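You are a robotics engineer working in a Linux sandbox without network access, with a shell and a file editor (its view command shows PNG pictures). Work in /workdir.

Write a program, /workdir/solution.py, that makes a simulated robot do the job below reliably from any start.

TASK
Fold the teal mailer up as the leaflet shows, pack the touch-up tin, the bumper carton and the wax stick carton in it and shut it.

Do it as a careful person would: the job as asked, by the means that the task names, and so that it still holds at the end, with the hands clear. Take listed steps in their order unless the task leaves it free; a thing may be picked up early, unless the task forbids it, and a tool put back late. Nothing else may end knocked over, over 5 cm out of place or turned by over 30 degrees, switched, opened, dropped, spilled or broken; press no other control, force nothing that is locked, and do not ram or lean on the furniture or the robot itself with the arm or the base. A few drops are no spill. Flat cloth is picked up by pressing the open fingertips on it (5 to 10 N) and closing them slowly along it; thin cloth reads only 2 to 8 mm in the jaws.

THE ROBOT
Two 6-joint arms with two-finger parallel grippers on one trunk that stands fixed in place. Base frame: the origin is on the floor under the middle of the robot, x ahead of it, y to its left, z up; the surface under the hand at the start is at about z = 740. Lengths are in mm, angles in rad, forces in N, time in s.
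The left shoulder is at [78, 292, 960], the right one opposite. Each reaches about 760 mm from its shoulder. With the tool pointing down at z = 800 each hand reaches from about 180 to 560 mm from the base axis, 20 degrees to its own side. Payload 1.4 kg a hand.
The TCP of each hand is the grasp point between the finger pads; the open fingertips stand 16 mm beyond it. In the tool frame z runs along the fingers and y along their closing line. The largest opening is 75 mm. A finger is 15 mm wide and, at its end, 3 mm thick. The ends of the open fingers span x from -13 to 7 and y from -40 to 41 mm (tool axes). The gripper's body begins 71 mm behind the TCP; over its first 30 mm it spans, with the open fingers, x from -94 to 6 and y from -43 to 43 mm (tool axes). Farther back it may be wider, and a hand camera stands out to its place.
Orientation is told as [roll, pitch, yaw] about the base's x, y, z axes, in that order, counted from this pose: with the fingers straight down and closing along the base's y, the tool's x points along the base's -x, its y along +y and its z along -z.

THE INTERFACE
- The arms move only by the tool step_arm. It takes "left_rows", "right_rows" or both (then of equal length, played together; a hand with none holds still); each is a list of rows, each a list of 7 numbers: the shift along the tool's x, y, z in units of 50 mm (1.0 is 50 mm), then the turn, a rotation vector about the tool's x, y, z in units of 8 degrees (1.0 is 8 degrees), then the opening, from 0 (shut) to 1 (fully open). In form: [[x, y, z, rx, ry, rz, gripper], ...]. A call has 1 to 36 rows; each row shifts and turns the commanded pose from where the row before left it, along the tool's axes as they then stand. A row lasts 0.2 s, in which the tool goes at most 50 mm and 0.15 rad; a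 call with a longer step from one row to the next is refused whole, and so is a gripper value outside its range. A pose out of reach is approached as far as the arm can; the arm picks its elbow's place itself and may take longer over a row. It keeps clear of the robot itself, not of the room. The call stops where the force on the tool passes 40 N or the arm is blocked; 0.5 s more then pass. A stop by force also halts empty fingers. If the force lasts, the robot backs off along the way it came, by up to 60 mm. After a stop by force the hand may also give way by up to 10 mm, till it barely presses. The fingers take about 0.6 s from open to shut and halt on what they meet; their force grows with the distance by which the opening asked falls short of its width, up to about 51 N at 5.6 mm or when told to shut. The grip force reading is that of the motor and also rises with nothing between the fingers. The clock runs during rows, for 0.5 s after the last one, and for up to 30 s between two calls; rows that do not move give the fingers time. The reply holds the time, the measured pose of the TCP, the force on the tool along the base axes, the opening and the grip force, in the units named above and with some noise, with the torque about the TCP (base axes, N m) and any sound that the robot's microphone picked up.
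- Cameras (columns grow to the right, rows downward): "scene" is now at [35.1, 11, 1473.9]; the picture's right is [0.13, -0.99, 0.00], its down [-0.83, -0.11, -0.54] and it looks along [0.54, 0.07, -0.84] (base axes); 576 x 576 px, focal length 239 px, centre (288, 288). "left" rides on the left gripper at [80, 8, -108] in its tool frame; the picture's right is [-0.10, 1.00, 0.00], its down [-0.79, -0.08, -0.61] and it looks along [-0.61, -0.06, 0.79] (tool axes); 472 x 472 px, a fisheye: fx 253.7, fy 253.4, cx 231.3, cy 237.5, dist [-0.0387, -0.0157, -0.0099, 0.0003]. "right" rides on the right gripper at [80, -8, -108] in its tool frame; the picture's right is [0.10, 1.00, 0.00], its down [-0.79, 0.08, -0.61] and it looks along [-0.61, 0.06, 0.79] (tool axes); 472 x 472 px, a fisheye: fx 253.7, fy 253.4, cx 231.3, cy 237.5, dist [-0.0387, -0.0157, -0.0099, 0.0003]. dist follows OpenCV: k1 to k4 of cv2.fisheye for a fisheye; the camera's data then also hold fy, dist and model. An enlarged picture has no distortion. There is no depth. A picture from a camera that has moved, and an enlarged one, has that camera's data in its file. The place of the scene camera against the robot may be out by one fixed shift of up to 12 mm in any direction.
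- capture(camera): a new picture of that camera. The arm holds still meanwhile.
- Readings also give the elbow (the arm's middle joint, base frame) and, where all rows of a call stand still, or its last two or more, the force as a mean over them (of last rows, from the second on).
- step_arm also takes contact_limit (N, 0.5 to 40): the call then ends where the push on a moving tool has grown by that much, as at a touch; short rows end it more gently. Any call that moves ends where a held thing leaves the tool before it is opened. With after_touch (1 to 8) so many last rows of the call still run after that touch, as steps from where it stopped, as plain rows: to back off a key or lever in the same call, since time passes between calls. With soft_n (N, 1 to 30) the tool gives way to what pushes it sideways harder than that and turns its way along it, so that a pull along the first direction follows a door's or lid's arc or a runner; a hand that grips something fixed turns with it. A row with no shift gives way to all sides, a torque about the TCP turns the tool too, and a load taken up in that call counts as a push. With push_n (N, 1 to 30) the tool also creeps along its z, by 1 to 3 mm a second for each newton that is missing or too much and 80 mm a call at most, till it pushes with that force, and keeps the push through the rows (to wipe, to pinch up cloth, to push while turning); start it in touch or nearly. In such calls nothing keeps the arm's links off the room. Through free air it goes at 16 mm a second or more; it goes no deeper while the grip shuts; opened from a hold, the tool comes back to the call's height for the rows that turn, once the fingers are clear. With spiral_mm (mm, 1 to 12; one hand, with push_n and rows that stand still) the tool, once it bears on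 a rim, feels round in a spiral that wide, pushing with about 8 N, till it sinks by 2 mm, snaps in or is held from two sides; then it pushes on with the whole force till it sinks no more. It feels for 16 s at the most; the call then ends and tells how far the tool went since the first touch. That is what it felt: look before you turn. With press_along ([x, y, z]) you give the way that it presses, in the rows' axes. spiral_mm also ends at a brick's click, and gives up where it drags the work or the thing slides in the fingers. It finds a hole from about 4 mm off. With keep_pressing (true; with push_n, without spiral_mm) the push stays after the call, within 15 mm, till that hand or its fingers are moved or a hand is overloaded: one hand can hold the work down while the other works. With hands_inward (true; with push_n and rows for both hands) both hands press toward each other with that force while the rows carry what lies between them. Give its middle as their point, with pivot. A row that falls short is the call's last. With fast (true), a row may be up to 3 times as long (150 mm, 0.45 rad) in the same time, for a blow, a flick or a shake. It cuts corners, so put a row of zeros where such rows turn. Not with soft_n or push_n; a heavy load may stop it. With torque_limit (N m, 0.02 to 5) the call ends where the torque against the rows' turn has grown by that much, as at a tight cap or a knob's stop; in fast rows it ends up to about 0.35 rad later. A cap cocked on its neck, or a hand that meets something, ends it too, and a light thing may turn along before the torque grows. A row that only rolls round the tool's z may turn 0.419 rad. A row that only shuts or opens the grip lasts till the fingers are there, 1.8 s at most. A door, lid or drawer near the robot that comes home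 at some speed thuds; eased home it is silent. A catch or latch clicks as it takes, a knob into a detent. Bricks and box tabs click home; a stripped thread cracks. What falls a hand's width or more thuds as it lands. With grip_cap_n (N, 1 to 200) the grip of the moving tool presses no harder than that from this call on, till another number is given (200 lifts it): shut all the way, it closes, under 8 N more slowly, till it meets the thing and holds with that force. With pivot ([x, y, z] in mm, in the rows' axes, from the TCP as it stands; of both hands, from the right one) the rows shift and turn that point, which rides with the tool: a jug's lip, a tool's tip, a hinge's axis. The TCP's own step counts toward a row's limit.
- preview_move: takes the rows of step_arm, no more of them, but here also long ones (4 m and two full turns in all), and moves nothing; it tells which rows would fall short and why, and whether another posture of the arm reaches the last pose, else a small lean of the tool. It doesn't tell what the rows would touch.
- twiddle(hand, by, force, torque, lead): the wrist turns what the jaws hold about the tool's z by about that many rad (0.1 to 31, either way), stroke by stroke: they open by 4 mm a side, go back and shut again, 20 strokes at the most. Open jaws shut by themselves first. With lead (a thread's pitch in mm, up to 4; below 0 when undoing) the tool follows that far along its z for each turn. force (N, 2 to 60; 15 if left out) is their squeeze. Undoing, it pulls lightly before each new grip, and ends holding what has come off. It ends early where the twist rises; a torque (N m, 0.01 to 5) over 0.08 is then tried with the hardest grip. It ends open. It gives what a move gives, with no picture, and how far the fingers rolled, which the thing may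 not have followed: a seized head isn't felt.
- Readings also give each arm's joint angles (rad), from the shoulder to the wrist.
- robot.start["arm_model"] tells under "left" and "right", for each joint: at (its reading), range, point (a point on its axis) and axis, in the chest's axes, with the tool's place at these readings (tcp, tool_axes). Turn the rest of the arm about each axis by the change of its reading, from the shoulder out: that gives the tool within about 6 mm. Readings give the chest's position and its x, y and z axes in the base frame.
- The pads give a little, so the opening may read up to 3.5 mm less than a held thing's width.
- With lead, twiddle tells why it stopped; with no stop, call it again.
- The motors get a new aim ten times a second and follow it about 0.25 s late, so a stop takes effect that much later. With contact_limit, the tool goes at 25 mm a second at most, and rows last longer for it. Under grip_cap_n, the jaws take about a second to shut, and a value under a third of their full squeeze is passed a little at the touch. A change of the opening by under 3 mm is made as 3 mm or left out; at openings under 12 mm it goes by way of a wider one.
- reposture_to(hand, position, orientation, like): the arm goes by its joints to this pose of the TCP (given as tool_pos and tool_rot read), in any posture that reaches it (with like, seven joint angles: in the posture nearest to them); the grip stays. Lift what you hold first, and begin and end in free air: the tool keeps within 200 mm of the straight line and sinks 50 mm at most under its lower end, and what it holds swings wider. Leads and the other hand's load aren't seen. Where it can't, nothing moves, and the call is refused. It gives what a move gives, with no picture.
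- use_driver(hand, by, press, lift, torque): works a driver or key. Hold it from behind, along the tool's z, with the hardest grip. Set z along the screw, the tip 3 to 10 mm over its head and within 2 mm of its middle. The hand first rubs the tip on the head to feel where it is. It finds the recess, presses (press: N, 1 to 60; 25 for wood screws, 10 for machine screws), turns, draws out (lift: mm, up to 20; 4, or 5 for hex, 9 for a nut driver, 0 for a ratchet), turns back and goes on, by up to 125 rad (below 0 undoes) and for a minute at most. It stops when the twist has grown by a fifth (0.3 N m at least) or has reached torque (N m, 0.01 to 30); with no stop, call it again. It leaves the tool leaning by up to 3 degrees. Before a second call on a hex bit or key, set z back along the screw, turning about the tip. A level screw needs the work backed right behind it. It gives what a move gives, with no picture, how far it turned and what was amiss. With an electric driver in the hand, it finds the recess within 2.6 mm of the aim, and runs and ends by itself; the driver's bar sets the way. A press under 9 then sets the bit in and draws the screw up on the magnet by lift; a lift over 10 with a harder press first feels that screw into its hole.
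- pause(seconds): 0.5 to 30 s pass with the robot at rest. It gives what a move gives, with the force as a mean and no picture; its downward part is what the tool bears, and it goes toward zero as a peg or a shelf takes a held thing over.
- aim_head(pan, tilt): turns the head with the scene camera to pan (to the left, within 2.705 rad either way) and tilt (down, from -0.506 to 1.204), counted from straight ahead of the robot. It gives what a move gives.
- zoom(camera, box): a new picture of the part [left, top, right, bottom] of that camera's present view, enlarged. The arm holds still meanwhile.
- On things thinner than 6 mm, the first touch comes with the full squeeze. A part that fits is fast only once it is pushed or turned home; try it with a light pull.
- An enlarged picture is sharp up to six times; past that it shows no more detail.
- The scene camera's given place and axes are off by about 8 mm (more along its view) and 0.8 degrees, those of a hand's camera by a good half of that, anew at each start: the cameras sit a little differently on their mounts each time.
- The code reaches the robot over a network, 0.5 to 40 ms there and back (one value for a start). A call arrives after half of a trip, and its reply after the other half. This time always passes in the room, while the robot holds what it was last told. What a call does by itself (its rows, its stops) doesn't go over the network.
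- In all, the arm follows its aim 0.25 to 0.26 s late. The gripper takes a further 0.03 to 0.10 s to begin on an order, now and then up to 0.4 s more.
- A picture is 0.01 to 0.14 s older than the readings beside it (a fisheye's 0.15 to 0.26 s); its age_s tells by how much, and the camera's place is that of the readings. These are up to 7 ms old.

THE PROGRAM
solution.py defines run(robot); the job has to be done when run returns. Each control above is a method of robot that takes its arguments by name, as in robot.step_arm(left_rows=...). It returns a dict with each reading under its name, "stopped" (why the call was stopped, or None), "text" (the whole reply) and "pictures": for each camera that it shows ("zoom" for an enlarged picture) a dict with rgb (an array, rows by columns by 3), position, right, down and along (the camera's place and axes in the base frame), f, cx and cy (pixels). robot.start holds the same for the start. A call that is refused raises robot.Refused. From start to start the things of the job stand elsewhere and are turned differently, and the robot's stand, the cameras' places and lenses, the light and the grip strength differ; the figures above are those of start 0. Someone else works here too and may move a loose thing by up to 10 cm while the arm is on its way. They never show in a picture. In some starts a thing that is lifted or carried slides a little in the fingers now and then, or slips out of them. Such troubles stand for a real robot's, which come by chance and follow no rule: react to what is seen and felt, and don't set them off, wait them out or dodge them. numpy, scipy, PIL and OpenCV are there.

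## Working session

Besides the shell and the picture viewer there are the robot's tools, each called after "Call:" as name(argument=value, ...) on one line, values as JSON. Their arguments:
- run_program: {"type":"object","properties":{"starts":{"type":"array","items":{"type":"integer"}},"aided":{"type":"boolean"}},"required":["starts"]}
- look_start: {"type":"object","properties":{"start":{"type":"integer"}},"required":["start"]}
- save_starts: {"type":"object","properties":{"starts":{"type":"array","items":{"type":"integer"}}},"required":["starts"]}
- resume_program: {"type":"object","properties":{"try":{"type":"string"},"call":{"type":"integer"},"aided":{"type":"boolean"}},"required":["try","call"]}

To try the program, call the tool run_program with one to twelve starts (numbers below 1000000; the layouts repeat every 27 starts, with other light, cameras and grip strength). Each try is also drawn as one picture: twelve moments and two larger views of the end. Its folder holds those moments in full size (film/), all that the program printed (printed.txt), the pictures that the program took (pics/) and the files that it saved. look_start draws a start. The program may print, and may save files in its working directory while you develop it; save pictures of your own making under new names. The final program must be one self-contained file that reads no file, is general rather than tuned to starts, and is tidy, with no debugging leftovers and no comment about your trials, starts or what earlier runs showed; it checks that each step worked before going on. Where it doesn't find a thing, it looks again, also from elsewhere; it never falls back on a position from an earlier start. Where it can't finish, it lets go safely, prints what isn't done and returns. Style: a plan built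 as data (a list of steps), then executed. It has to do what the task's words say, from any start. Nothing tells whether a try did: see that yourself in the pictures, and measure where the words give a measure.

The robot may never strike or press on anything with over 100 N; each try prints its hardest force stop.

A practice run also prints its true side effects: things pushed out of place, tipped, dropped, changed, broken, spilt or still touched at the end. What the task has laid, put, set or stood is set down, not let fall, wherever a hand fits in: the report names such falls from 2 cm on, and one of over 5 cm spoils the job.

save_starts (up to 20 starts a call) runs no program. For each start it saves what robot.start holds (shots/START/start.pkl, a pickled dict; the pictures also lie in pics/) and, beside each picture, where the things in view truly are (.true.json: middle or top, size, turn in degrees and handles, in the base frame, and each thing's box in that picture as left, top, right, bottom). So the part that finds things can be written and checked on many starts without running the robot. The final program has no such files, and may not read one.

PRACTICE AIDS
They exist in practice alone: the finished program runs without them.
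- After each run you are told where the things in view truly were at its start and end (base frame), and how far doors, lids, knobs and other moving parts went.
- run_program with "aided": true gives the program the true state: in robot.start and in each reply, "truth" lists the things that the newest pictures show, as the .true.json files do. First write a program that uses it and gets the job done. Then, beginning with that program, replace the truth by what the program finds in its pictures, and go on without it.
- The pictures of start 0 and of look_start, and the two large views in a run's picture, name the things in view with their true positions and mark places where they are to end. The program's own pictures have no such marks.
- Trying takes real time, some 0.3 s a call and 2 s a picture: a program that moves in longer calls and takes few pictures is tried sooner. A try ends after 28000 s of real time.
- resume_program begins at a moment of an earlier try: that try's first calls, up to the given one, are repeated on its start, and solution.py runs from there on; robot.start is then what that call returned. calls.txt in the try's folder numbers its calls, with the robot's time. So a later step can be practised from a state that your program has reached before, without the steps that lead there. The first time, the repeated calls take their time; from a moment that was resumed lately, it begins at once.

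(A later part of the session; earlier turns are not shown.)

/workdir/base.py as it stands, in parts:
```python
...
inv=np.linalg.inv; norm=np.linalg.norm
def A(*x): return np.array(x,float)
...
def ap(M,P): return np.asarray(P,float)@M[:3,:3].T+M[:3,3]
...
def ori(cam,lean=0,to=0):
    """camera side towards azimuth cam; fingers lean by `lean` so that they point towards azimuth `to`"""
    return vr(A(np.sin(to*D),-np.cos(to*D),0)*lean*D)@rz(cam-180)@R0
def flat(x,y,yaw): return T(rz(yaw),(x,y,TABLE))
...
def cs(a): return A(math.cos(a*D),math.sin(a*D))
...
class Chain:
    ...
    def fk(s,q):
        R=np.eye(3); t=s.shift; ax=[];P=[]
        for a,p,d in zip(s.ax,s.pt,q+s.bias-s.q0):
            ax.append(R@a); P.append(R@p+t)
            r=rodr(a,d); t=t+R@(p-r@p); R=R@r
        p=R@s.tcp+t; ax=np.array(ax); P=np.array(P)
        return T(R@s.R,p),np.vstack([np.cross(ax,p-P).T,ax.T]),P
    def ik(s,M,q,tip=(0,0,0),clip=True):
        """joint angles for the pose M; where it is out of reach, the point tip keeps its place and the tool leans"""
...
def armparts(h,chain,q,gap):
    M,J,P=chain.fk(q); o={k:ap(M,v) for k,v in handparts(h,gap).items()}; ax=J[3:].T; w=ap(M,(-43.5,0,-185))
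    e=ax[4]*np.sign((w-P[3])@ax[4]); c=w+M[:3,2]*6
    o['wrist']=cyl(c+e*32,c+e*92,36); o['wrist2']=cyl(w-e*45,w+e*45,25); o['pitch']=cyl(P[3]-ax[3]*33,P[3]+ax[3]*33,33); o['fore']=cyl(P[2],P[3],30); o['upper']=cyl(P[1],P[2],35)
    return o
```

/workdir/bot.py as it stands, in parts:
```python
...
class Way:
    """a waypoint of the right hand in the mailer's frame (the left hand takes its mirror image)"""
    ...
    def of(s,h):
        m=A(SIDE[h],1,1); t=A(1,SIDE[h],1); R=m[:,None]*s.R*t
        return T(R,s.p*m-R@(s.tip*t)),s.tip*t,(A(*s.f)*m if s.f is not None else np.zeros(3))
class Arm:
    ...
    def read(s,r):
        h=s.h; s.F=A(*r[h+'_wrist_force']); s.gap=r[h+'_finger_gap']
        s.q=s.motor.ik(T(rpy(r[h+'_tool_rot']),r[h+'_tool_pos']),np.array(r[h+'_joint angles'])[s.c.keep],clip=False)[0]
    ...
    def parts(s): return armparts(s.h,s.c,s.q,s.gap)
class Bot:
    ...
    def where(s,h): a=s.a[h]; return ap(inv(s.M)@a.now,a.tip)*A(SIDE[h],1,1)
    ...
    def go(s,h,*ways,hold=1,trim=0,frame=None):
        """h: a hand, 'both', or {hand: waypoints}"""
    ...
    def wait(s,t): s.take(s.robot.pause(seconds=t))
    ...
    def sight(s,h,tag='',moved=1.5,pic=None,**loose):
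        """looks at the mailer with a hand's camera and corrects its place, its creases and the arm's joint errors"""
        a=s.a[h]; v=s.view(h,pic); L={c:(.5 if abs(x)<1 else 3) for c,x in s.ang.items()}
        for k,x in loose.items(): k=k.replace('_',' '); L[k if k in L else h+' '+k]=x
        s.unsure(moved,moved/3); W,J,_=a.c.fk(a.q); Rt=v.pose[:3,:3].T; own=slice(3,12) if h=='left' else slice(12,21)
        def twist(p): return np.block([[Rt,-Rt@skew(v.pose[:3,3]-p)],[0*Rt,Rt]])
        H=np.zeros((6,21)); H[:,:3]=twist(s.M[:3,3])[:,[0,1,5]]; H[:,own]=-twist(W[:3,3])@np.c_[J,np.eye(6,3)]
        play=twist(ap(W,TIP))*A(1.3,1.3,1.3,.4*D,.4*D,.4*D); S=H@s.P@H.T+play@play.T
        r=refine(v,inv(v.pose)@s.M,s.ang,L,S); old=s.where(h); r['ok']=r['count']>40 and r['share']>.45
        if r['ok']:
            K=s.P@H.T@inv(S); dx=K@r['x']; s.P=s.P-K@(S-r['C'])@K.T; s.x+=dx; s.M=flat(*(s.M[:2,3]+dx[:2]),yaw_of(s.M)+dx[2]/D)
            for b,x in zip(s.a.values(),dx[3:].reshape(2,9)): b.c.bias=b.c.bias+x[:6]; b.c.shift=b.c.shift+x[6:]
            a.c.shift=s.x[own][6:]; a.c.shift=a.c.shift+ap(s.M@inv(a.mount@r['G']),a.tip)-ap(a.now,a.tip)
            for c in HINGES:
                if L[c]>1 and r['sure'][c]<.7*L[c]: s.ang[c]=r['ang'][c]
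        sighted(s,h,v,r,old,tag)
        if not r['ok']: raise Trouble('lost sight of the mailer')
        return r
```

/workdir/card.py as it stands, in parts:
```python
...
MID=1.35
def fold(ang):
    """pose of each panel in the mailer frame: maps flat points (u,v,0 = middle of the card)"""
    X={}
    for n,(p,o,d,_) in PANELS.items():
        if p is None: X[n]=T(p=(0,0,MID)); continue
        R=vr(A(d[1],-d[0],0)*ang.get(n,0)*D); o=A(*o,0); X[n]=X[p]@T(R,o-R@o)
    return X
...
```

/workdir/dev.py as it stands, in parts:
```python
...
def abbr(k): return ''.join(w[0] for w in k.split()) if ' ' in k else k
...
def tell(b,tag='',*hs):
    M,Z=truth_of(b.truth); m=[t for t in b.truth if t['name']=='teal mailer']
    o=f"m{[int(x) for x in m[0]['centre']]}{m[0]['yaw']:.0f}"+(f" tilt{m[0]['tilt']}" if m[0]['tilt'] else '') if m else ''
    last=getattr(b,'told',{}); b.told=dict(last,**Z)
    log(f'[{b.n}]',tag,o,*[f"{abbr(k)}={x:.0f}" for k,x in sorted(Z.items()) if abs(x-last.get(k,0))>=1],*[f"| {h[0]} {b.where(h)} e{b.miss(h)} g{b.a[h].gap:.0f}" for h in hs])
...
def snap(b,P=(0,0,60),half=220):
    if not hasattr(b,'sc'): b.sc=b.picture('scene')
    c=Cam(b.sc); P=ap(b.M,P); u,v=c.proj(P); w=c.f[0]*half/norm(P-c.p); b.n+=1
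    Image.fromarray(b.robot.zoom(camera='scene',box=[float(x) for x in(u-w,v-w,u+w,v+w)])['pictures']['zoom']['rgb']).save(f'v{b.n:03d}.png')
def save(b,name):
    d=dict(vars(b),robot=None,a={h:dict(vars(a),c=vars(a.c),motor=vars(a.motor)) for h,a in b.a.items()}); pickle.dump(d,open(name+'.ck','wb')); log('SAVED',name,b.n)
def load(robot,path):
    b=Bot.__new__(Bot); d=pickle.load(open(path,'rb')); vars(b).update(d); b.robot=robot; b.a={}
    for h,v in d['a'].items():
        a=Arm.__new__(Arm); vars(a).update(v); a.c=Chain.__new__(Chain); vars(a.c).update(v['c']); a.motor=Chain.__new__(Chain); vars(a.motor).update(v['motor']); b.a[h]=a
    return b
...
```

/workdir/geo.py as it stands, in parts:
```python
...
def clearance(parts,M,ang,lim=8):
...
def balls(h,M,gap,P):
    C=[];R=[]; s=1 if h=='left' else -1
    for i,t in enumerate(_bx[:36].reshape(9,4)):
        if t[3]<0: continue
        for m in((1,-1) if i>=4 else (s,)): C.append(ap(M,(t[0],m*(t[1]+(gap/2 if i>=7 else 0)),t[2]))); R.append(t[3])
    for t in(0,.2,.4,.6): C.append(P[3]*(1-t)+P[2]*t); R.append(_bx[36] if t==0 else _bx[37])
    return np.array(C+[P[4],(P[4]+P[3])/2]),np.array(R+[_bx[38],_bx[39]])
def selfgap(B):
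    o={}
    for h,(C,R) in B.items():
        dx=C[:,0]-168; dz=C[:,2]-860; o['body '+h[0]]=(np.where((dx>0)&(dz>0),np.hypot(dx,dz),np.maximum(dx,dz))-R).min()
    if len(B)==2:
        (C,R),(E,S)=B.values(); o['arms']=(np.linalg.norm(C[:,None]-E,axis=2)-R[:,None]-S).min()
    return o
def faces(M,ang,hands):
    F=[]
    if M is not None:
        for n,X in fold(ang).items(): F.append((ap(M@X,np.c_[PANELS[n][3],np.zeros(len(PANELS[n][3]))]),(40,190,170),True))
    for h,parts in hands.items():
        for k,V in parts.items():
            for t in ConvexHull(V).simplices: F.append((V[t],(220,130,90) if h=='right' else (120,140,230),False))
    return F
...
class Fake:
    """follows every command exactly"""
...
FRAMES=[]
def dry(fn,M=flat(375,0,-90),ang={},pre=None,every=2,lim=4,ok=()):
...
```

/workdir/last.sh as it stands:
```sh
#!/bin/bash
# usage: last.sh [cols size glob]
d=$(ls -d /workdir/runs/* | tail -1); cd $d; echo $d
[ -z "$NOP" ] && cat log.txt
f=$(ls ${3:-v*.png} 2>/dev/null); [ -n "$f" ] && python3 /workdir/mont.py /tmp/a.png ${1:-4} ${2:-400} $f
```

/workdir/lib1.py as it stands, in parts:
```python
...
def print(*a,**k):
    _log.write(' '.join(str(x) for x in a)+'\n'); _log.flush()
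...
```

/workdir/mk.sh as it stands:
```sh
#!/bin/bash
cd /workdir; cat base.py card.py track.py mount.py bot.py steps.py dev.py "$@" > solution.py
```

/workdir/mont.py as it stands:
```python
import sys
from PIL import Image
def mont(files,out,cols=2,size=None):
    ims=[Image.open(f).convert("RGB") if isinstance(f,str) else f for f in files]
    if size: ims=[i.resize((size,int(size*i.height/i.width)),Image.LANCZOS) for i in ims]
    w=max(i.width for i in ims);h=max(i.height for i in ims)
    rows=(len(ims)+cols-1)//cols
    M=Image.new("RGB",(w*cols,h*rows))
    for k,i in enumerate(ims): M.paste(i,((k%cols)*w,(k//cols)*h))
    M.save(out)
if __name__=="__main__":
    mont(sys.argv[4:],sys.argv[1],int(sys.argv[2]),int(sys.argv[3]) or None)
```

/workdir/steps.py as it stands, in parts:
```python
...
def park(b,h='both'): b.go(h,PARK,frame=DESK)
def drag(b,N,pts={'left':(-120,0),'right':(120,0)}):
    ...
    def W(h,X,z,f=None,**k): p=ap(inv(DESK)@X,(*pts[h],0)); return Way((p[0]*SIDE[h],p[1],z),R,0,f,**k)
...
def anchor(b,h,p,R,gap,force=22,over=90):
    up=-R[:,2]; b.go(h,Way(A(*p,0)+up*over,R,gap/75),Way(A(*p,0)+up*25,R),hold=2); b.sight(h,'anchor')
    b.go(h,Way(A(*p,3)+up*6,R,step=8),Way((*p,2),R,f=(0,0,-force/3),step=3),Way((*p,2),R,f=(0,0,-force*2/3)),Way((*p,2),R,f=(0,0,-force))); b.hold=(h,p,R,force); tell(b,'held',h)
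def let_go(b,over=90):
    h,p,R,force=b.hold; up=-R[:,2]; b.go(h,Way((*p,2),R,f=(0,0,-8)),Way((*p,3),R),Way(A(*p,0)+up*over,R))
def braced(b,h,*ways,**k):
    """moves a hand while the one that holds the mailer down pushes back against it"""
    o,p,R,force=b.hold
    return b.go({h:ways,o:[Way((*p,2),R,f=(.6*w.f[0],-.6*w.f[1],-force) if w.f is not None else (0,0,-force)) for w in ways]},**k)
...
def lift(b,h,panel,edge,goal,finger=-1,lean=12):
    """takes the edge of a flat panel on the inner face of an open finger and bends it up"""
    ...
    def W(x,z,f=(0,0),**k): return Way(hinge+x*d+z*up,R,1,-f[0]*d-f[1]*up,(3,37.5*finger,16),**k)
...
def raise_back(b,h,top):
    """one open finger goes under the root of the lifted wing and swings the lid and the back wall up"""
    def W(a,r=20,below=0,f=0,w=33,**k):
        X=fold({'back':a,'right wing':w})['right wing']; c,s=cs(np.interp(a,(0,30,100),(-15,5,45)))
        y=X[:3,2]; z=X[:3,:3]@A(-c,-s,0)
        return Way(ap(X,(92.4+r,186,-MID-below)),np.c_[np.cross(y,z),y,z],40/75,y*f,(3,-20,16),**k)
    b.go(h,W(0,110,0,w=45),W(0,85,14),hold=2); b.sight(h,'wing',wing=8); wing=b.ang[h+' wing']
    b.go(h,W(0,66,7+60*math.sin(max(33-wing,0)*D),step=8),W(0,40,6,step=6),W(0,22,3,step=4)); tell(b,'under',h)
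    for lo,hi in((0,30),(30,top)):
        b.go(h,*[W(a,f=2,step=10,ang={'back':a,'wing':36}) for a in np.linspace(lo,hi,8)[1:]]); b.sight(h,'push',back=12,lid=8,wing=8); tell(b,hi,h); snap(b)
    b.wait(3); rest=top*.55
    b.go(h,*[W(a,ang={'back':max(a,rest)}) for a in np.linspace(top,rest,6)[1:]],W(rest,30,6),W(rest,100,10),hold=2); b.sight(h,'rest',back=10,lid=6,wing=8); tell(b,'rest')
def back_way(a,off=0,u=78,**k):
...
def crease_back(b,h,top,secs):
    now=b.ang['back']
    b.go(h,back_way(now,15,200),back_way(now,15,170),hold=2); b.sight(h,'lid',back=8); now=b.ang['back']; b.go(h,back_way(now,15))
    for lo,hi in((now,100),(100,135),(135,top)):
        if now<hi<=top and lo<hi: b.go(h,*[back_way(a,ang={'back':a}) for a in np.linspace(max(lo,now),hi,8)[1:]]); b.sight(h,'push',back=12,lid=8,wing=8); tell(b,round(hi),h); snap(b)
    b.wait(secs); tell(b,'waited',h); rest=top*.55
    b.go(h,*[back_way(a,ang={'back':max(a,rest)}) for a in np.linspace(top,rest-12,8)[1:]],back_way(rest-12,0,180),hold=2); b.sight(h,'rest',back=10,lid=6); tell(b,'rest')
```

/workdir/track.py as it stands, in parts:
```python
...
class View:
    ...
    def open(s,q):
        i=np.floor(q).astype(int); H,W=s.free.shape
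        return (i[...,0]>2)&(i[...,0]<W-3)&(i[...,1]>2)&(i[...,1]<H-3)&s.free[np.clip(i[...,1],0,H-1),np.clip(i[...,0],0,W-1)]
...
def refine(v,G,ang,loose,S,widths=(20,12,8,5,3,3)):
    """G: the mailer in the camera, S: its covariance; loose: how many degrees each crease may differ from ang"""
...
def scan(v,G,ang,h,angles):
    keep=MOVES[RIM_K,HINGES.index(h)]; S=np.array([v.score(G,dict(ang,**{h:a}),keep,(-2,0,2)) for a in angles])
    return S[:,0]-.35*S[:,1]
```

Call:
resume_program(try="038_start0", call=59, aided=true)

```text
start 0: the program ran to its end; ended at 103 s after 16 calls; force stops 0; side effects: none; picture: runs/040_start0/film.png
truly, at the start (base frame, mm): teal mailer middle [440.0, 57.0, 741.0], turned -71.0 degrees; touch-up tin middle [645.0, 437.0, 751.0], turned 155.0 degrees; teal mailer inside top [444.0, 58.0, 743.0], turned -71.0 degrees; bumper carton middle [640.0, -152.0, 750.0], turned 142.0 degrees; wax stick carton middle [466.0, -243.0, 749.0], turned 179.0 degrees; teal mailer right front ear middle [397.0, -91.0, 741.0], turned to -0.0 degrees (shut 90.0, open 0.0); teal mailer front wall middle [355.0, 26.0, 741.0], turned to 0.0 degrees (shut 90.0, open 0.0); teal mailer left front ear middle [314.0, 145.0, 741.0], turned to -0.0 degrees (shut 90.0, open 0.0); teal mailer right outer wall middle [486.0, -74.0, 741.0], turned to -0.0 degrees (shut 90.0, open 0.0); teal mailer right wall top middle [498.0, -109.0, 741.0], turned to 0.0 degrees (shut 90.0, open 0.0); teal mailer left wall top middle [382.0, 222.0, 741.0], turned to 0.0 degrees (shut 90.0, open 0.0); teal mailer left outer wall middle [394.0, 187.0, 741.0], turned to -0.0 degrees (shut 90.0, open 0.0); teal mailer left inner wall middle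 [369.0, 258.0, 741.0], turned to 0.0 degrees (shut 90.0, open 0.0); teal mailer right inner wall middle [511.0, -144.0, 741.0], turned to 0.0 degrees (shut 90.0, open 0.0); teal mailer left back ear middle [483.0, 204.0, 741.0], turned to 0.0 degrees (shut 90.0, open 0.0); teal mailer right back ear middle [566.0, -32.0, 741.0], turned to 0.0 degrees (shut 90.0, open 0.0)
truly, at the end (base frame, mm): teal mailer middle [333.0, 3.0, 741.0], turned -89.0 degrees; touch-up tin middle [645.0, 437.0, 751.0], turned 155.0 degrees; teal mailer inside top [337.0, 3.0, 743.0], turned -89.0 degrees; bumper carton middle [640.0, -152.0, 750.0], turned 142.0 degrees; wax stick carton middle [465.0, -249.0, 749.0], turned -172.0 degrees; teal mailer right lid wing middle [474.0, -109.0, 835.0], turned to 33.4 degrees (shut 90.0, open 0.0); teal mailer left outer wall middle [332.0, 141.0, 742.0], turned to 0.5 degrees (shut 90.0, open 0.0); teal mailer left front ear middle [242.0, 126.0, 742.0], turned to 0.0 degrees (shut 90.0, open 0.0); teal mailer left back ear middle [413.0, 129.0, 764.0], turned to 1.3 degrees (shut 90.0, open 0.0); teal mailer front wall middle [243.0, 1.0, 742.0], turned to 0.1 degrees (shut 90.0, open 0.0); teal mailer left wall top middle [331.0, 178.0, 742.0], turned to 0.0 degrees (shut 90.0, open 0.0); teal mailer right back ear middle [416.0, -121.0, 764.0], turned to 0.1 degrees (shut 90.0, open 0.0); teal mailer back wall middle [416.0, 4.0, 765.0], turned to 41.7 degrees (shut 90.0, open 0.0); teal mailer left inner wall middle [331.0, 216.0, 742.0], turned to -0.0 degrees (shut 90.0, open 0.0); teal mailer right wall top middle [336.0, -173.0, 742.0], turned to 0.1 degrees (shut 90.0, open 0.0); teal mailer right inner wall middle [336.0, -210.0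, 742.0], turned to -0.1 degrees (shut 90.0, open 0.0)
truly, parts that move: teal mailer right front ear turns from 90 (shut) to 0 (open) degrees: -0 at the start, -0 to -0 on the way, -0 at the end; teal mailer front wall turns from 90 (shut) to 0 (open) degrees: 0 at the start, 0 to 0.1 on the way, 0.1 at the end; teal mailer left front ear turns from 90 (shut) to 0 (open) degrees: -0 at the start, -0 to -0 on the way, 0 at the end; teal mailer right outer wall turns from 90 (shut) to 0 (open) degrees: -0 at the start, -0 to 0.7 on the way, 0.4 at the end; teal mailer right wall top turns from 90 (shut) to 0 (open) degrees: 0 at the start, 0 to 0.1 on the way, 0.1 at the end; teal mailer left wall top turns from 90 (shut) to 0 (open) degrees: 0 at the start, 0 to 0.1 on the way, 0 at the end; teal mailer left outer wall turns from 90 (shut) to 0 (open) degrees: -0 at the start, -0 to 0.6 on the way, 0.5 at the end; teal mailer left inner wall turns from 90 (shut) to 0 (open) degrees: 0 at the start, 0 to 0 on the way, -0 at the end
```

```bash
cd /workdir && ./last.sh 4 360
```

```text
/workdir/runs/040_start0
[61] see l anchor 284 0.96 [ 1.1  3.5 -2.4]
[62] held m[333, 3, 741]-89 | l [61.8 -2.5 -1.5] e[ 6.8 -7.5 -3.5] g0
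SAVED c3 62
[64] see r wing 194 0.9 [-3.7 -1.5 -0.3]
[65] under m[333, 3, 741]-89 rw=27 | r [113.7 185.5   8.4] e[ 0.4 -0.5 -1.2] g39
[67] see r push 178 0.84 [ 3.4  1.8 -1.1]
[67] 30 m[333, 3, 741]-89 back=22 lid=8 rw=42 | r [112.1 164.   71.2] e[-1.2 -1.5 -2.3] g40
[70] see r push 149 0.66 [-0.4  0.8 -1.6] rw:44/63 lid:26/8
[70] 100 m[333, 3, 741]-89 back=88 rw=63 | r [111.4  27.  128.1] e[1.9 1.8 2.6] g40
[74] see r rest 166 0.57 [-2.5  0.6  1.3] rw:44/33
[74] rest m[333, 3, 741]-89 back=42 rw=33
SAVED c4 75
```

View /tmp/a.png

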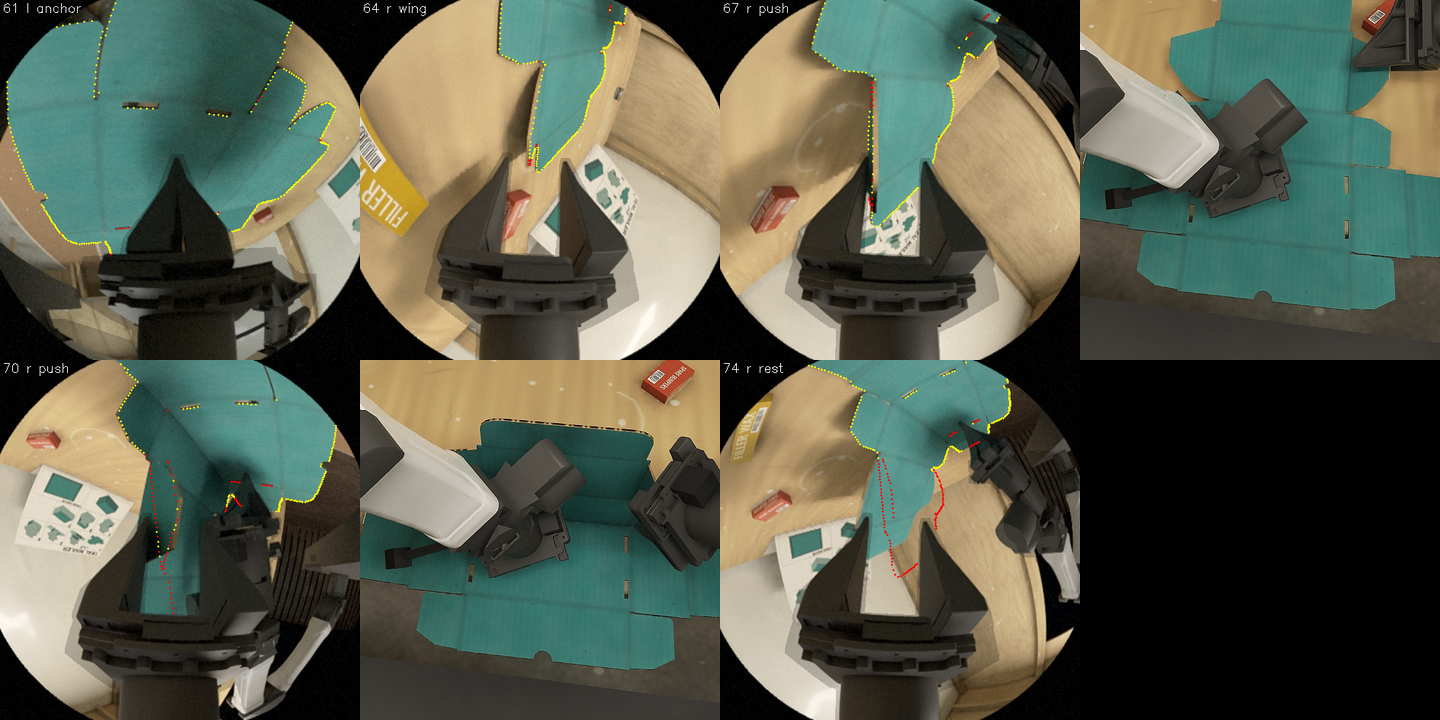

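```bash
cd /workdir && python3 - <<'E'
s=open('bot.py').read()
old=s[s.index("        r=refine(v,inv(v.pose)@s.M,s.ang,L,S)"):s.index("        if r['ok']:")]
new="""        G=inv(v.pose)@s.M; ang=dict(s.ang); r=refine(v,G,ang,L,S)
        for c in HINGES:
            if L[c]>3 and r['good'][c]<.7*r['seen'][c]+4:
                span=np.arange(max(s.ang[c]-4*L[c],-3),min(s.ang[c]+4*L[c],178),2.5); guess=dict(ang,**{c:span[scan(v,r['G'],r['ang'],c,span).argmax()]})
                t=refine(v,G,guess,L,S)
                if t['count']>r['count']+3: r,ang=t,guess
        old=s.where(h); r['ok']=r['count']>40 and r['share']>.45
"""
s=s.replace(old,new); open('bot.py','w').write(s)
E
cat > d2.py <<'E'
import geo; from geo import *
b=Bot(Fake()); M=flat(330,0,-90); a=b.a['left']; r=b.a['right']
def pose(h,w):
    a=b.a[h]; N,tip,_=w.of(h); q,e=a.c.ik(M@N,a.qd,tip); return q,e
def RW(a,r=20,w=33):
    X=fold({'back':a,'right wing':w})['right wing']; c,s=cs(np.interp(a,(0,30,100),(-15,5,45))); y=X[:3,2]; z=X[:3,:3]@A(-c,-s,0)
    return Way(ap(X,(92.4+r,186,-MID)),np.c_[np.cross(y,z),y,z],40/75,None,(3,-20,16))
top=108; qr,e=pose('right',RW(top)); W,J,P=r.c.fk(qr); Br=balls('right',W,40,P); out=[]
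for cam in(300,330,0,30,60):
  for lean in(25,35,45):
    for to in(90,110,130,150):
        q,e=pose('left',Way((60,0,2),ori(cam,lean,to),0)); parts=armparts('left',a.c,q,0)
        c=clearance({k:v for k,v in parts.items() if k[0]+k[-1]!='f0'},M,{'back':top,'lid':10},40); W,J,P=a.c.fk(q); g=selfgap({'left':balls('left',W,0,P),'right':Br})
        lid=min([d for (k,n),d in c.items() if n in('lid','tuck','left wing','back','left back ear')]+[40]); tab=min([d for (k,n),d in c.items() if n=='table' and k[0]!='f']+[40])
        out.append((min(lid,tab,g['arms'],g['body l']),cam,lean,to,round(e),round(lid),round(tab),round(g['arms']),round(g['body l'])))
for o in sorted(out)[::-1][:8]: print(o)
E
python3 d2.py
```

```text
(18.998062094837017, 0, 35, 110, 0, 19, 40, 47, 34)
(18.924081956233117, 0, 35, 90, 0, 19, 40, 20, 28)
(18.654059555747175, 0, 45, 130, 0, 19, 37, 104, 27)
(12.932431879455317, 30, 35, 130, 0, 13, 40, 86, 29)
(12.685888342876547, 30, 45, 150, 0, 13, 34, 127, 38)
(9.612497163278272, 30, 35, 110, 0, 10, 38, 60, 12)
(7.595125528469952, 60, 45, 150, 0, 8, 31, 147, 20)
(6.81223466443199, 30, 35, 90, 0, 8, 24, 39, 7)
```

```bash
cd /workdir && python3 - <<'E'
s=open('steps.py').read()
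s=s.replace("; b.sight(h,'push',back=12,lid=8,wing=8); tell(b,hi,h); snap(b)","; tell(b,hi,h)").replace("b.sight(h,'push',back=12,lid=8,wing=8); tell(b,round(hi),h); snap(b)","tell(b,round(hi),h); snap(b)")
s=s.replace("W(rest,30,6),W(rest,100,10),hold=2)","W(rest-8,30,6),W(rest-8,100,10,ang={'wing':32}),hold=2)").replace("rest=top*.55\n    b.go(h,*[W(a,ang","rest=top*.47\n    b.go(h,*[W(a,ang")
open('steps.py','w').write(s)
E
cat > e16.py <<'E'
def main(robot):
    b=load(robot,'/workdir/runs/038_start0/c2.ck')
    anchor(b,'left',(60,0),ori(0,38,115),0); raise_back(b,'right',108); let_go(b); save(b,'c3')
    drag(b,flat(385,0,-90),{'left':(-205,0),'right':(205,0)}); save(b,'c4')
    anchor(b,'left',(216,0),ori(270),62); crease_back(b,'right',160,8); let_go(b); save(b,'c5')
E
./mk.sh e16.py
```

```text
(no output)
```

Call:
resume_program(try="038_start0", call=59, aided=true)

```text
start 0: the program ran to its end; ended at 151 s after 42 calls; force stops 0; side effects: none; picture: runs/041_start0/film.png
truly, at the start (base frame, mm): teal mailer middle [440.0, 57.0, 741.0], turned -71.0 degrees; touch-up tin middle [645.0, 437.0, 751.0], turned 155.0 degrees; teal mailer inside top [444.0, 58.0, 743.0], turned -71.0 degrees; bumper carton middle [640.0, -152.0, 750.0], turned 142.0 degrees; wax stick carton middle [466.0, -243.0, 749.0], turned 179.0 degrees; teal mailer right front ear middle [397.0, -91.0, 741.0], turned to -0.0 degrees (shut 90.0, open 0.0); teal mailer front wall middle [355.0, 26.0, 741.0], turned to 0.0 degrees (shut 90.0, open 0.0); teal mailer left front ear middle [314.0, 145.0, 741.0], turned to -0.0 degrees (shut 90.0, open 0.0); teal mailer right outer wall middle [486.0, -74.0, 741.0], turned to -0.0 degrees (shut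 90.0, open 0.0); teal mailer right wall top middle [498.0, -109.0, 741.0], turned to 0.0 degrees (shut 90.0, open 0.0); teal mailer left wall top middle [382.0, 222.0, 741.0], turned to 0.0 degrees (shut 90.0, open 0.0); teal mailer left outer wall middle [394.0, 187.0, 741.0], turned to -0.0 degrees (shut 90.0, open 0.0); teal mailer left inner wall middle [369.0, 258.0, 741.0], turned to 0.0 degrees (shut 90.0, open 0.0); teal mailer right inner wall middle [511.0, -144.0, 741.0], turned to 0.0 degrees (shut 90.0, open 0.0); teal mailer left back ear middle [483.0, 204.0, 741.0], turned to 0.0 degrees (shut 90.0, open 0.0); teal mailer right back ear middle [566.0, -32.0, 741.0], turned to 0.0 degrees (shut 90.0, open 0.0)
truly, at the end (base frame, mm): teal mailer middle [377.0, 1.0, 741.0], turned -90.0 degrees; touch-up tin middle [645.0, 437.0, 751.0], turned 155.0 degrees; teal mailer inside top [381.0, 1.0, 743.0], turned -90.0 degrees; bumper carton middle [640.0, -152.0, 750.0], turned 142.0 degrees; wax stick carton middle [471.0, -250.0, 749.0], turned -174.0 degrees; teal mailer right lid wing middle [428.0, -113.0, 865.0], turned to 29.5 degrees (shut 90.0, open 0.0); teal mailer left inner wall middle [375.0, 214.0, 742.0], turned to 0.0 degrees (shut 90.0, open 0.0); teal mailer left wall top middle [376.0, 177.0, 742.0], turned to -0.0 degrees (shut 90.0, open 0.0); teal mailer left lid wing middle [439.0, 119.0, 865.0], turned to 0.0 degrees (shut 90.0, open 0.0); teal mailer right back ear middle [439.0, -124.0, 774.0], turned to -4.6 degrees (shut 90.0, open 0.0); teal mailer left back ear middle [438.0, 126.0, 774.0], turned to -4.6 degrees (shut 90.0, open 0.0); teal mailer left outer wall middle [376.0, 139.0, 742.0], turned to 0.0 degrees (shut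 90.0, open 0.0); teal mailer right wall top middle [378.0, -175.0, 742.0], turned to 0.1 degrees (shut 90.0, open 0.0); teal mailer right inner wall middle [378.0, -212.0, 742.0], turned to 0.4 degrees (shut 90.0, open 0.0); teal mailer left front ear middle [286.0, 125.0, 742.0], turned to 1.1 degrees (shut 90.0, open 0.0); teal mailer right outer wall middle [377.0, -137.0, 742.0], turned to 0.0 degrees (shut 90.0, open 0.0)
truly, parts that move: teal mailer right front ear turns from 90 (shut) to 0 (open) degrees: -0 at the start, -0 to 0.1 on the way, 0.1 at the end; teal mailer front wall turns from 90 (shut) to 0 (open) degrees: 0 at the start, 0 to 0.1 on the way, 0.1 at the end; teal mailer left front ear turns from 90 (shut) to 0 (open) degrees: -0 at the start, -0 to 1.1 on the way, 1.1 at the end; teal mailer right outer wall turns from 90 (shut) to 0 (open) degrees: -0 at the start, -0.1 to 0.7 on the way, 0 at the end; teal mailer right wall top turns from 90 (shut) to 0 (open) degrees: 0 at the start, -0.2 to 0.1 on the way, 0.1 at the end; teal mailer left wall top turns from 90 (shut) to 0 (open) degrees: 0 at the start, -0.1 to 0.1 on the way, -0 at the end; teal mailer left outer wall turns from 90 (shut) to 0 (open) degrees: -0 at the start, -0 to 0.6 on the way, 0 at the end; teal mailer left inner wall turns from 90 (shut) to 0 (open) degrees: 0 at the start, 0 to 0.2 on the way, 0 at the end
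```

```bash
cd /workdir && ./last.sh 5 320
```

```text
/workdir/runs/041_start0
[61] see l anchor 255 0.97 [ 1.3  4.4 -3.2]
[62] held m[333, 3, 741]-89 | l [ 65.8 -10.2  -4.7] e[  5.8 -10.2  -6.7] g0
[64] see r wing 196 0.89 [-3.6 -2.  -0.4]
[65] under m[334, 3, 741]-89 rw=27 | r [113.8 186.2   7.9] e[ 0.5  0.2 -1.8] g40
[66] 30 m[334, 3, 741]-89 back=22 lid=7 rw=44 | r [108.6 162.   72.4] e[-1.3 -1.8 -2.1] g40
[67] 108 m[334, 3, 741]-89 back=98 rw=57 | r [112.3   6.  118. ] e[ 2.4 -1.2 -3.5] g40
[70] see r rest 241 0.97 [-0.7  1.1 -0.3]
[70] rest m[334, 2, 741]-89 back=48 lid=1 rw=30
SAVED c3 71
[73] see l drag 230 0.92 [-2.8 -1.6  2.1]
[74] see r drag 266 0.96 [-0.9  2.4  0.2]
[77] see l dragged 199 0.95 [-0.8 16.4  1.2]
[78] see r dragged 223 0.95 [-2.6  1.1  0.8]
[78] dragged m[374, 1, 742]-90 | l [206.1  -1.6   3.4] e[ -0.7 -12.1   0.2] g0 | r [205.8  -1.5   3.4] e[ 2.5 -9.5  0.6] g0
[80] see l dragged 206 0.95 [-0.5 12.7  0.4]
[81] see r dragged 224 0.96 [-1.8  2.2  0.2]
[81] dragged m[377, 1, 742]-90 | l [205.5  -1.5   3.5] e[ -1.1 -12.3   1.2] g0 | r [205.7  -0.9   3.5] e[ 1.1 -8.3  1.3] g0
[83] see l dragged 208 0.95 [-0.4 11.9  0.1]
[84] see r dragged 223 0.95 [-1.1  2.8  0.2]
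[84] dragged m[377, 1, 742]-90 | l [205.1  -1.1   3.7] e[ -0.7 -11.7   1.6] g0 | r [205.7  -0.9   3.6] e[ 0.8 -8.7  1.3] g0
SAVED c4 85
[87] see l anchor 176 0.99 [-1.6  0.5  0.2]
[88] held m[377, 1, 741]-90 | l [213.9  -4.4   2.2] e[-2.1 -4.4  0.2] g62
[90] see r lid 239 0.88 [ 1.5 -0.7 -1.6]
[92] 100 m[377, 1, 742]-90 back=96 lfe=1 lid=3 | r [ 79.8  44.7 118.8] e[ 1.8  4.1 -0.2] g0
[94] 135 m[377, 1, 741]-90 back=131 lbe=0 | r [ 77.3 -16.9  87. ] e[-0.7  2.6  3.9] g0
[96] 160 m[377, 1, 741]-90 back=141 lbe=-8 lid=18 rbe=-8 | r [ 73.  -28.1  57.6] e[-5.  12.3 17. ] g0
[98] waited m[377, 1, 741]-90 back=144 lbe=-17 lid=16 rbe=-17 | r [ 72.8 -30.4  54.7] e[-5.2 10.1 14.1] g0
[100] see r rest 187 0.82 [-1.8  3.8  0.8] lbe:0/-5 rbe:0/-5
[100] rest m[377, 1, 742]-90 lbe=-5 rbe=-5
SAVED c5 101
```

View /tmp/a.png

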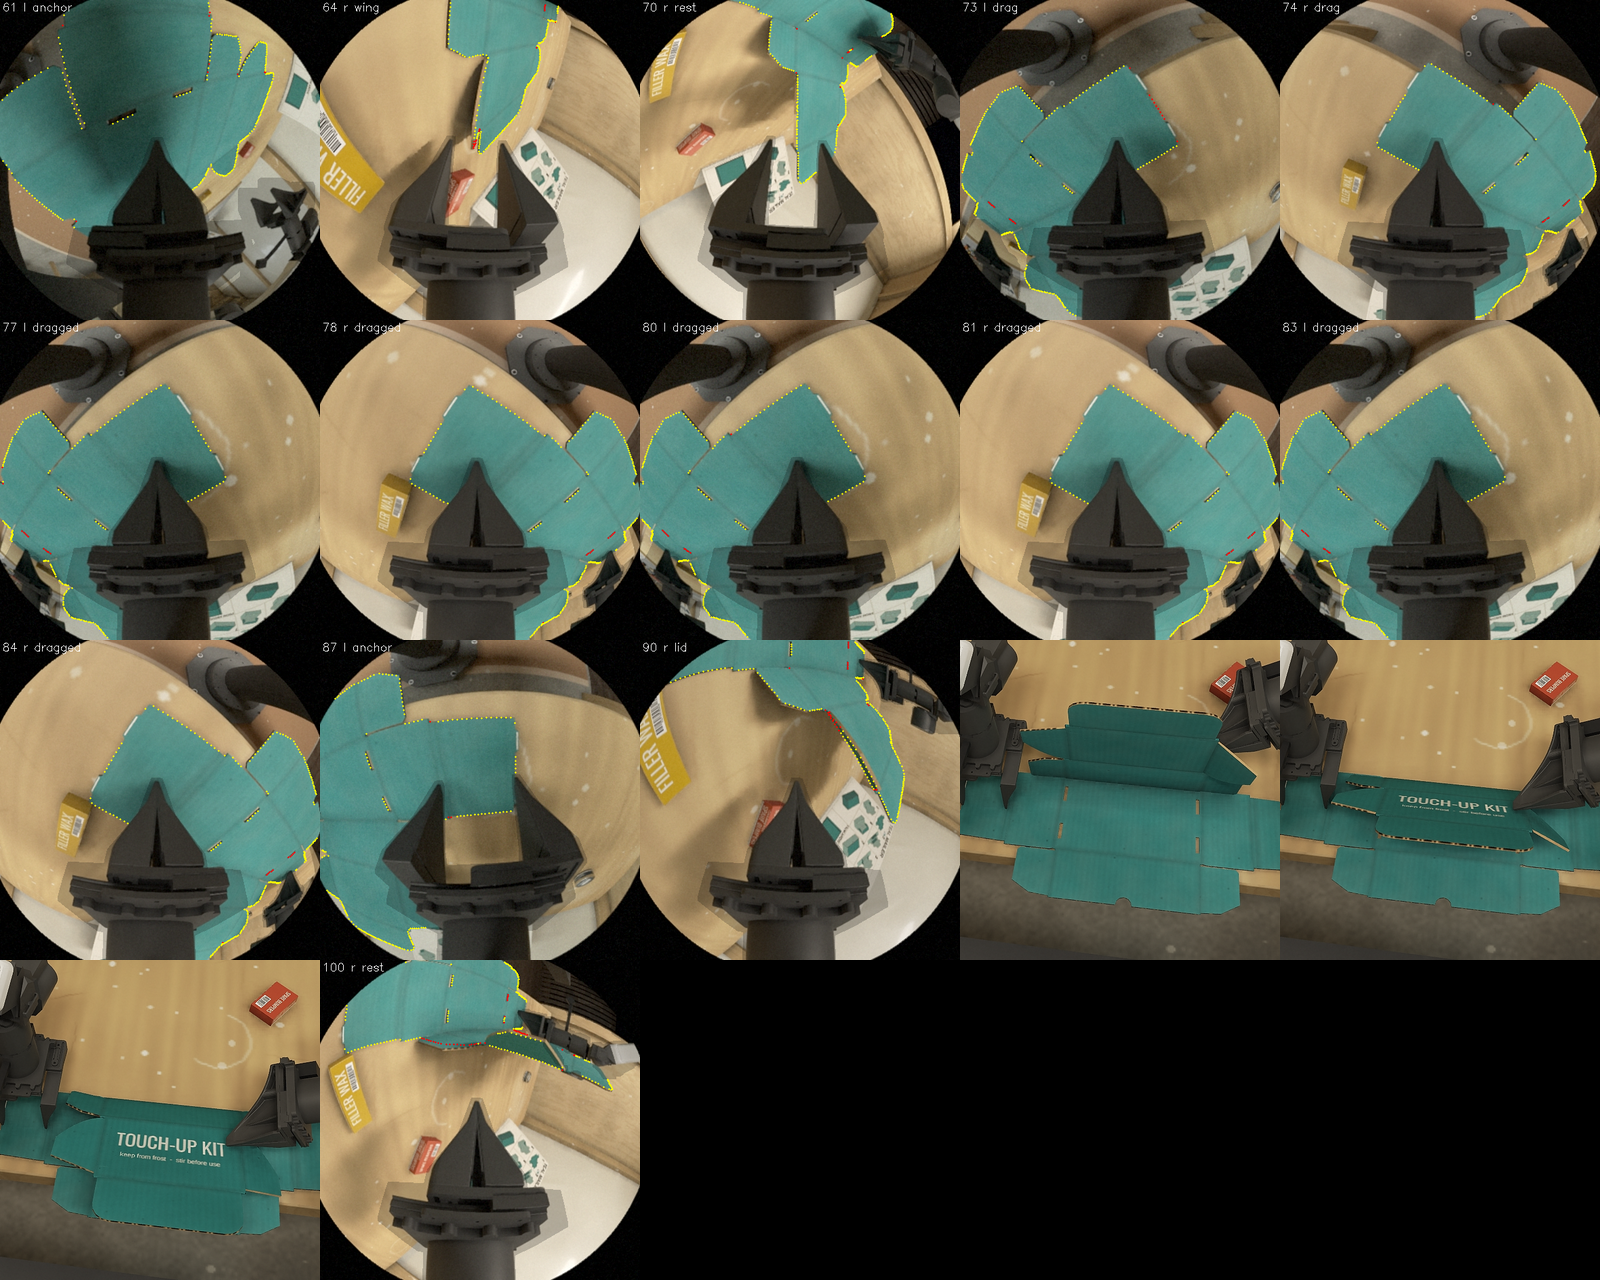

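```bash
cd /workdir
python3 -c "
import pickle;d=pickle.load(open('runs/041_start0/c5.ck','rb'));print({k:round(v) for k,v in d['ang'].items() if abs(v)>.5})"
cat >> geo.py <<'E'
_B=Bot(Fake()); park(_B)
def posed(h,w,M):
    a=_B.a[h]; N,tip,_=w.of(h); q,e=a.c.ik(M@N,a.qd,tip); g=w.g*75; W,J,P=a.c.fk(q)
    return dict(h=h,q=q,e=e,parts=armparts(h,a.c,q,g),balls=balls(h,W,g,P),lim=(np.minimum(q-a.c.lim[:,0],a.c.lim[:,1]-q)/D).min())
def room(p,M,ang,skip=(),lim=40):
    c=clearance(p['parts'],M,ang,lim); c={k:d for k,d in c.items() if not(k[0][0]+k[0][-1]=='f0' and (k[1] in skip or k[1].split(' ',1)[-1] in skip))}
    c['body','']=selfgap({p['h']:p['balls']})['body '+p['h'][0]]; k=min(c,key=c.get); return c[k],k[0]+'/'+abbr(k[1])
def apart(p,q): return selfgap({p['h']:p['balls'],q['h']:q['balls']})['arms']
def picture(ps,M,ang,tag=''): FRAMES.append((tag,faces(M,ang,{p['h']:{k:v for k,v in p['parts'].items() if k!='upper'} for p in ps}),M))
E
cat > d2.py <<'E'
import geo; from geo import *
M=flat(385,0,-90); ang={'back':83,'right wing':30}
for uf in(40,70,90):
    R=ori(0,12,90); L=[posed('right',Way((uf,-56.4-69*cs(a)[0],max(69*cs(a)[1]-9,0)),R,1,None,(3,37.5,16)),M) for a in(0,60)]
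    Pu=[posed('right',Way((85,-56.4-55*cs(a)[0],55*cs(a)[1]+5),ori(0,20,135),0),M) for a in(90,141)]
    print('uf',uf,[(round(p['e']),room(p,M,ang,('front','base'))) for p in L+Pu])
    for ua in(0,30,60):
        out=[]
        for cam in(270,300,330,0,30):
          for lean in(30,42):
            for to in(150,165,180):
                p=posed('left',Way((ua,15,2),ori(cam,lean,to),0),M); r,k=room(p,M,dict(ang,front=100),('base',)); g=min(apart(p,q) for q in L); g2=min(apart(p,q) for q in Pu)
                out.append((round(min(r,g)),cam,lean,to,round(p['e']),round(r),k,round(g),round(g2)))
        print(' ua',ua,sorted(out)[::-1][:2])
E
python3 d2.py
```

```text
{'back': 85, 'lid': 5, 'right wing': 29}Traceback (most recent call last):
  File "/workdir/d2.py", line 1, in <module>
    import geo; from geo import *
    ^^^^^^^^^^
  File "/workdir/geo.py", line 98, in <module>
    _B=Bot(Fake()); park(_B)
                    ~~~~^^^^
  File "steps", line 2, in park
    _cwd=os.getcwd(); os.chdir('/tmp')
                          ~~~~^^^^^^^^
  File "bot", line 97, in go
    sheet([draw(F,ap(M,c),az,el,half,S,t) for t,F,M in fr],cols)
               ^^^^^^^^^^^^
  File "bot", line 60, in play
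    Image.fromarray(np.vstack([np.hstack(imgs[i:i+cols]) for i in range(0,len(imgs),cols)])).save(path)
                                                                     ^^^^^^^^^
  File "bot", line 55, in take
    i=np.nonzero(m); z=np.clip(Q[0,2]-((xx[i]-Q[0,0])*n[0]+(yy[i]-Q[0,1])*n[1])/(n[2]+1e-9),Q[:,2].min(),Q[:,2].max())-(m[i]==2)
                           ^^^^^^^^^
  File "bot", line 24, in read
    return o
    
KeyError: 'left_wrist_force'
```

```bash
cd /workdir && sed -i 's/^_B=Bot(Fake()); park(_B)/_B=Bot(Fake())/' geo.py && python3 d2.py
```

```text
uf 40 [(0, (53.93925135093019, 'body/')), (0, (88.893723669179, 'body/')), (0, (84.6388214233059, 'body/')), (0, (25.852425268525984, 'f+0/ro'))]
 ua 0 [(-3, 0, 42, 180, 0, 4, 'rail/back', -3, 16), (-7, 330, 42, 165, 0, -5, 'rail/lid', -7, 18)]
 ua 30 [(4, 0, 42, 180, 0, 4, 'rail/back', 16, 34), (2, 30, 42, 180, 0, 2, 'rail/front', 10, 33)]
 ua 60 [(5, 0, 30, 180, 0, 5, 'rail/lbe', 17, 43), (4, 30, 30, 180, 0, 6, 'rail/front', 4, 43)]
uf 70 [(0, (26.621743478876944, 'f+0/rfe')), (0, (88.89372360771853, 'body/')), (0, (84.6388214233059, 'body/')), (0, (25.852425268525984, 'f+0/ro'))]
 ua 0 [(4, 0, 42, 180, 0, 4, 'rail/back', 16, 16), (-3, 0, 42, 165, 0, -2, 'rail/front', -3, 9)]
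 ua 30 [(5, 0, 30, 180, 0, 5, 'rail/back', 16, 23), (4, 0, 42, 180, 0, 4, 'rail/back', 21, 34)]
 ua 60 [(6, 30, 30, 180, 0, 6, 'rail/front', 17, 43), (5, 0, 30, 180, 0, 5, 'rail/lbe', 27, 43)]
uf 90 [(0, (6.626906754994502, 'f+0/rfe')), (0, (88.89372352351012, 'body/')), (0, (84.6388214233059, 'body/')), (0, (25.852425268525984, 'f+0/ro'))]
 ua 0 [(5, 0, 30, 180, 0, 5, 'rail/back', 9, 12), (4, 0, 42, 180, 0, 4, 'rail/back', 21, 16)]
 ua 30 [(5, 0, 30, 180, 0, 5, 'rail/back', 25, 23), (4, 0, 42, 180, 0, 4, 'rail/back', 28, 34)]
 ua 60 [(6, 30, 30, 180, 0, 6, 'rail/front', 35, 43), (5, 0, 30, 180, 0, 5, 'rail/lbe', 36, 43)]
```

```bash
cd /workdir && cat > d2.py <<'E'
import geo; from geo import *
M=flat(385,0,-90); ang={'back':85,'lid':4,'right wing':30}
for uf in(70,):
    R=ori(0,12,90); L=[posed('right',Way((uf,-56.4-69*cs(a)[0],max(69*cs(a)[1]-9,0)),R,1,None,(3,37.5,16)),M) for a in(0,60)]
    Pu=[posed('right',Way((80,-56.4-55*cs(a)[0],55*cs(a)[1]+5),ori(0,25,140),0),M) for a in(90,141)]
    for ua,va in((60,10),(60,18),(80,10),(80,18)):
        out=[]
        for cam in(345,0,15):
          for lean in(15,22,30):
            for to in(120,140,160):
                p=posed('left',Way((ua,va,2),ori(cam,lean,to),0),M); r,k=min(room(p,M,dict(ang,front=a),('base',),25) for a in(90,115,141)); g=min(apart(p,q) for q in L); g2=min(apart(p,q) for q in Pu)
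                out.append((round(min(r*1.5,g,g2)),cam,lean,to,round(r),k,round(g),round(g2)))
        print(' ua',ua,va,*sorted(out)[::-1][:3])
E
python3 d2.py
```

```text
 ua 60 10 (-5, 345, 15, 160, -3, 'rail/lid', -4, 33) (-6, 345, 22, 160, -4, 'f-1/front', 3, 44) (-7, 0, 22, 160, -4, 'f-1/front', -7, 37)
 ua 60 18 (-1, 0, 22, 160, 0, 'f-1/front', -1, 39) (-4, 345, 30, 160, -2, 'f-1/front', 21, 51) (-5, 0, 30, 160, -3, 'f-1/front', 14, 44)
 ua 80 10 (-4, 0, 15, 160, -3, 'f-1/front', -2, 49) (-5, 345, 15, 160, -3, 'rail/lid', 8, 52) (-6, 345, 22, 160, -4, 'f-1/front', 18, 57)
 ua 80 18 (4, 0, 15, 160, 3, 'f-1/front', 4, 51) (1, 0, 22, 160, 1, 'f-1/front', 14, 53) (-2, 345, 30, 160, -1, 'f-1/front', 38, 66)
```

```bash
cd /workdir && cat >> steps.py <<'E'
def crease_front(b,h,top,secs):
    """a shut finger takes the lifted front wall by its edge and bends it over"""
    def W(a,off=0,f=0,**k):
        c,s=cs(a); C,S=cs(max(a,90)); off+=4.5; R=ori(350,np.interp(a,(60,140),(10,25)),np.interp(a,(60,140),(90,125)))
        return Way((25,-56.4-69*c+12*C-off*S,max(69*s-12*S-off*C,4)),R,0,(0,f*s,f*c),**k)
    w=W(b.ang['front'],8); b.go(h,Way(w.p+A(0,0,90),w.R,0),Way(w.p+A(0,0,30),w.R),hold=2); b.sight(h,'front',front=8); now=b.ang['front']
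    b.go(h,W(now,8,step=8),W(now))
    for lo,hi in((now,90),(90,top)):
        if lo<hi: braced(b,h,*[W(a,f=3,step=10,ang={'front':a}) for a in np.linspace(lo,hi,8)[1:]]); tell(b,hi,h); snap(b)
    b.wait(secs); tell(b,'waited',h); rest=top*.57
    braced(b,h,*[W(a,ang={'front':max(a,rest)}) for a in np.linspace(top,rest-12,6)[1:]]); w=W(rest-12,5); b.go(h,Way(w.p+A(0,0,50),w.R),hold=2); b.sight(h,'rest',front=10); tell(b,'rest')
E
cat > e16.py <<'E'
def main(robot):
    b=load(robot,'/workdir/runs/041_start0/c5.ck'); park(b,'right')
    anchor(b,'left',(35,-2),ori(0,40,180),0,28,130); lift(b,'right','front',(70,-125.3),28,1); let_go(b,150); save(b,'c6')
    anchor(b,'left',(216,0),ori(270),62); crease_front(b,'right',143,10); let_go(b); save(b,'c7')
E
./mk.sh e16.py
cat > d1.py <<'E'
import geo; from geo import *
def f(b):
    anchor(b,'left',(35,-2),ori(0,40,180),0,28,130); b.ang['front']=0; lift(b,'right','front',(70,-125.3),28,1); let_go(b,150)
    anchor(b,'left',(216,0),ori(270),62); crease_front(b,'right',143,10); let_go(b)
dry(f,M=flat(377,0,-90),ang={'right wing':29,'back':85,'lid':4},pre=park,ok=('wing','inner','top','lid','base','front'))
E
python3 d1.py
```

```text
23 arms=19
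28 arms=15
39 arms=11
49 arms=10
60 arms=11
see lift arms=14
see front body r=9
90 body r=8
```

```bash
cd /workdir && sed -i 's/(35,-2)/(48,-2)/; s/(70,-125.3)/(80,-125.3)/' e16.py && sed -i 's/np.interp(a,(60,140),(10,25))/np.interp(a,(60,140),(7,25))/' steps.py && ./mk.sh e16.py
```

```text
(no output)
```

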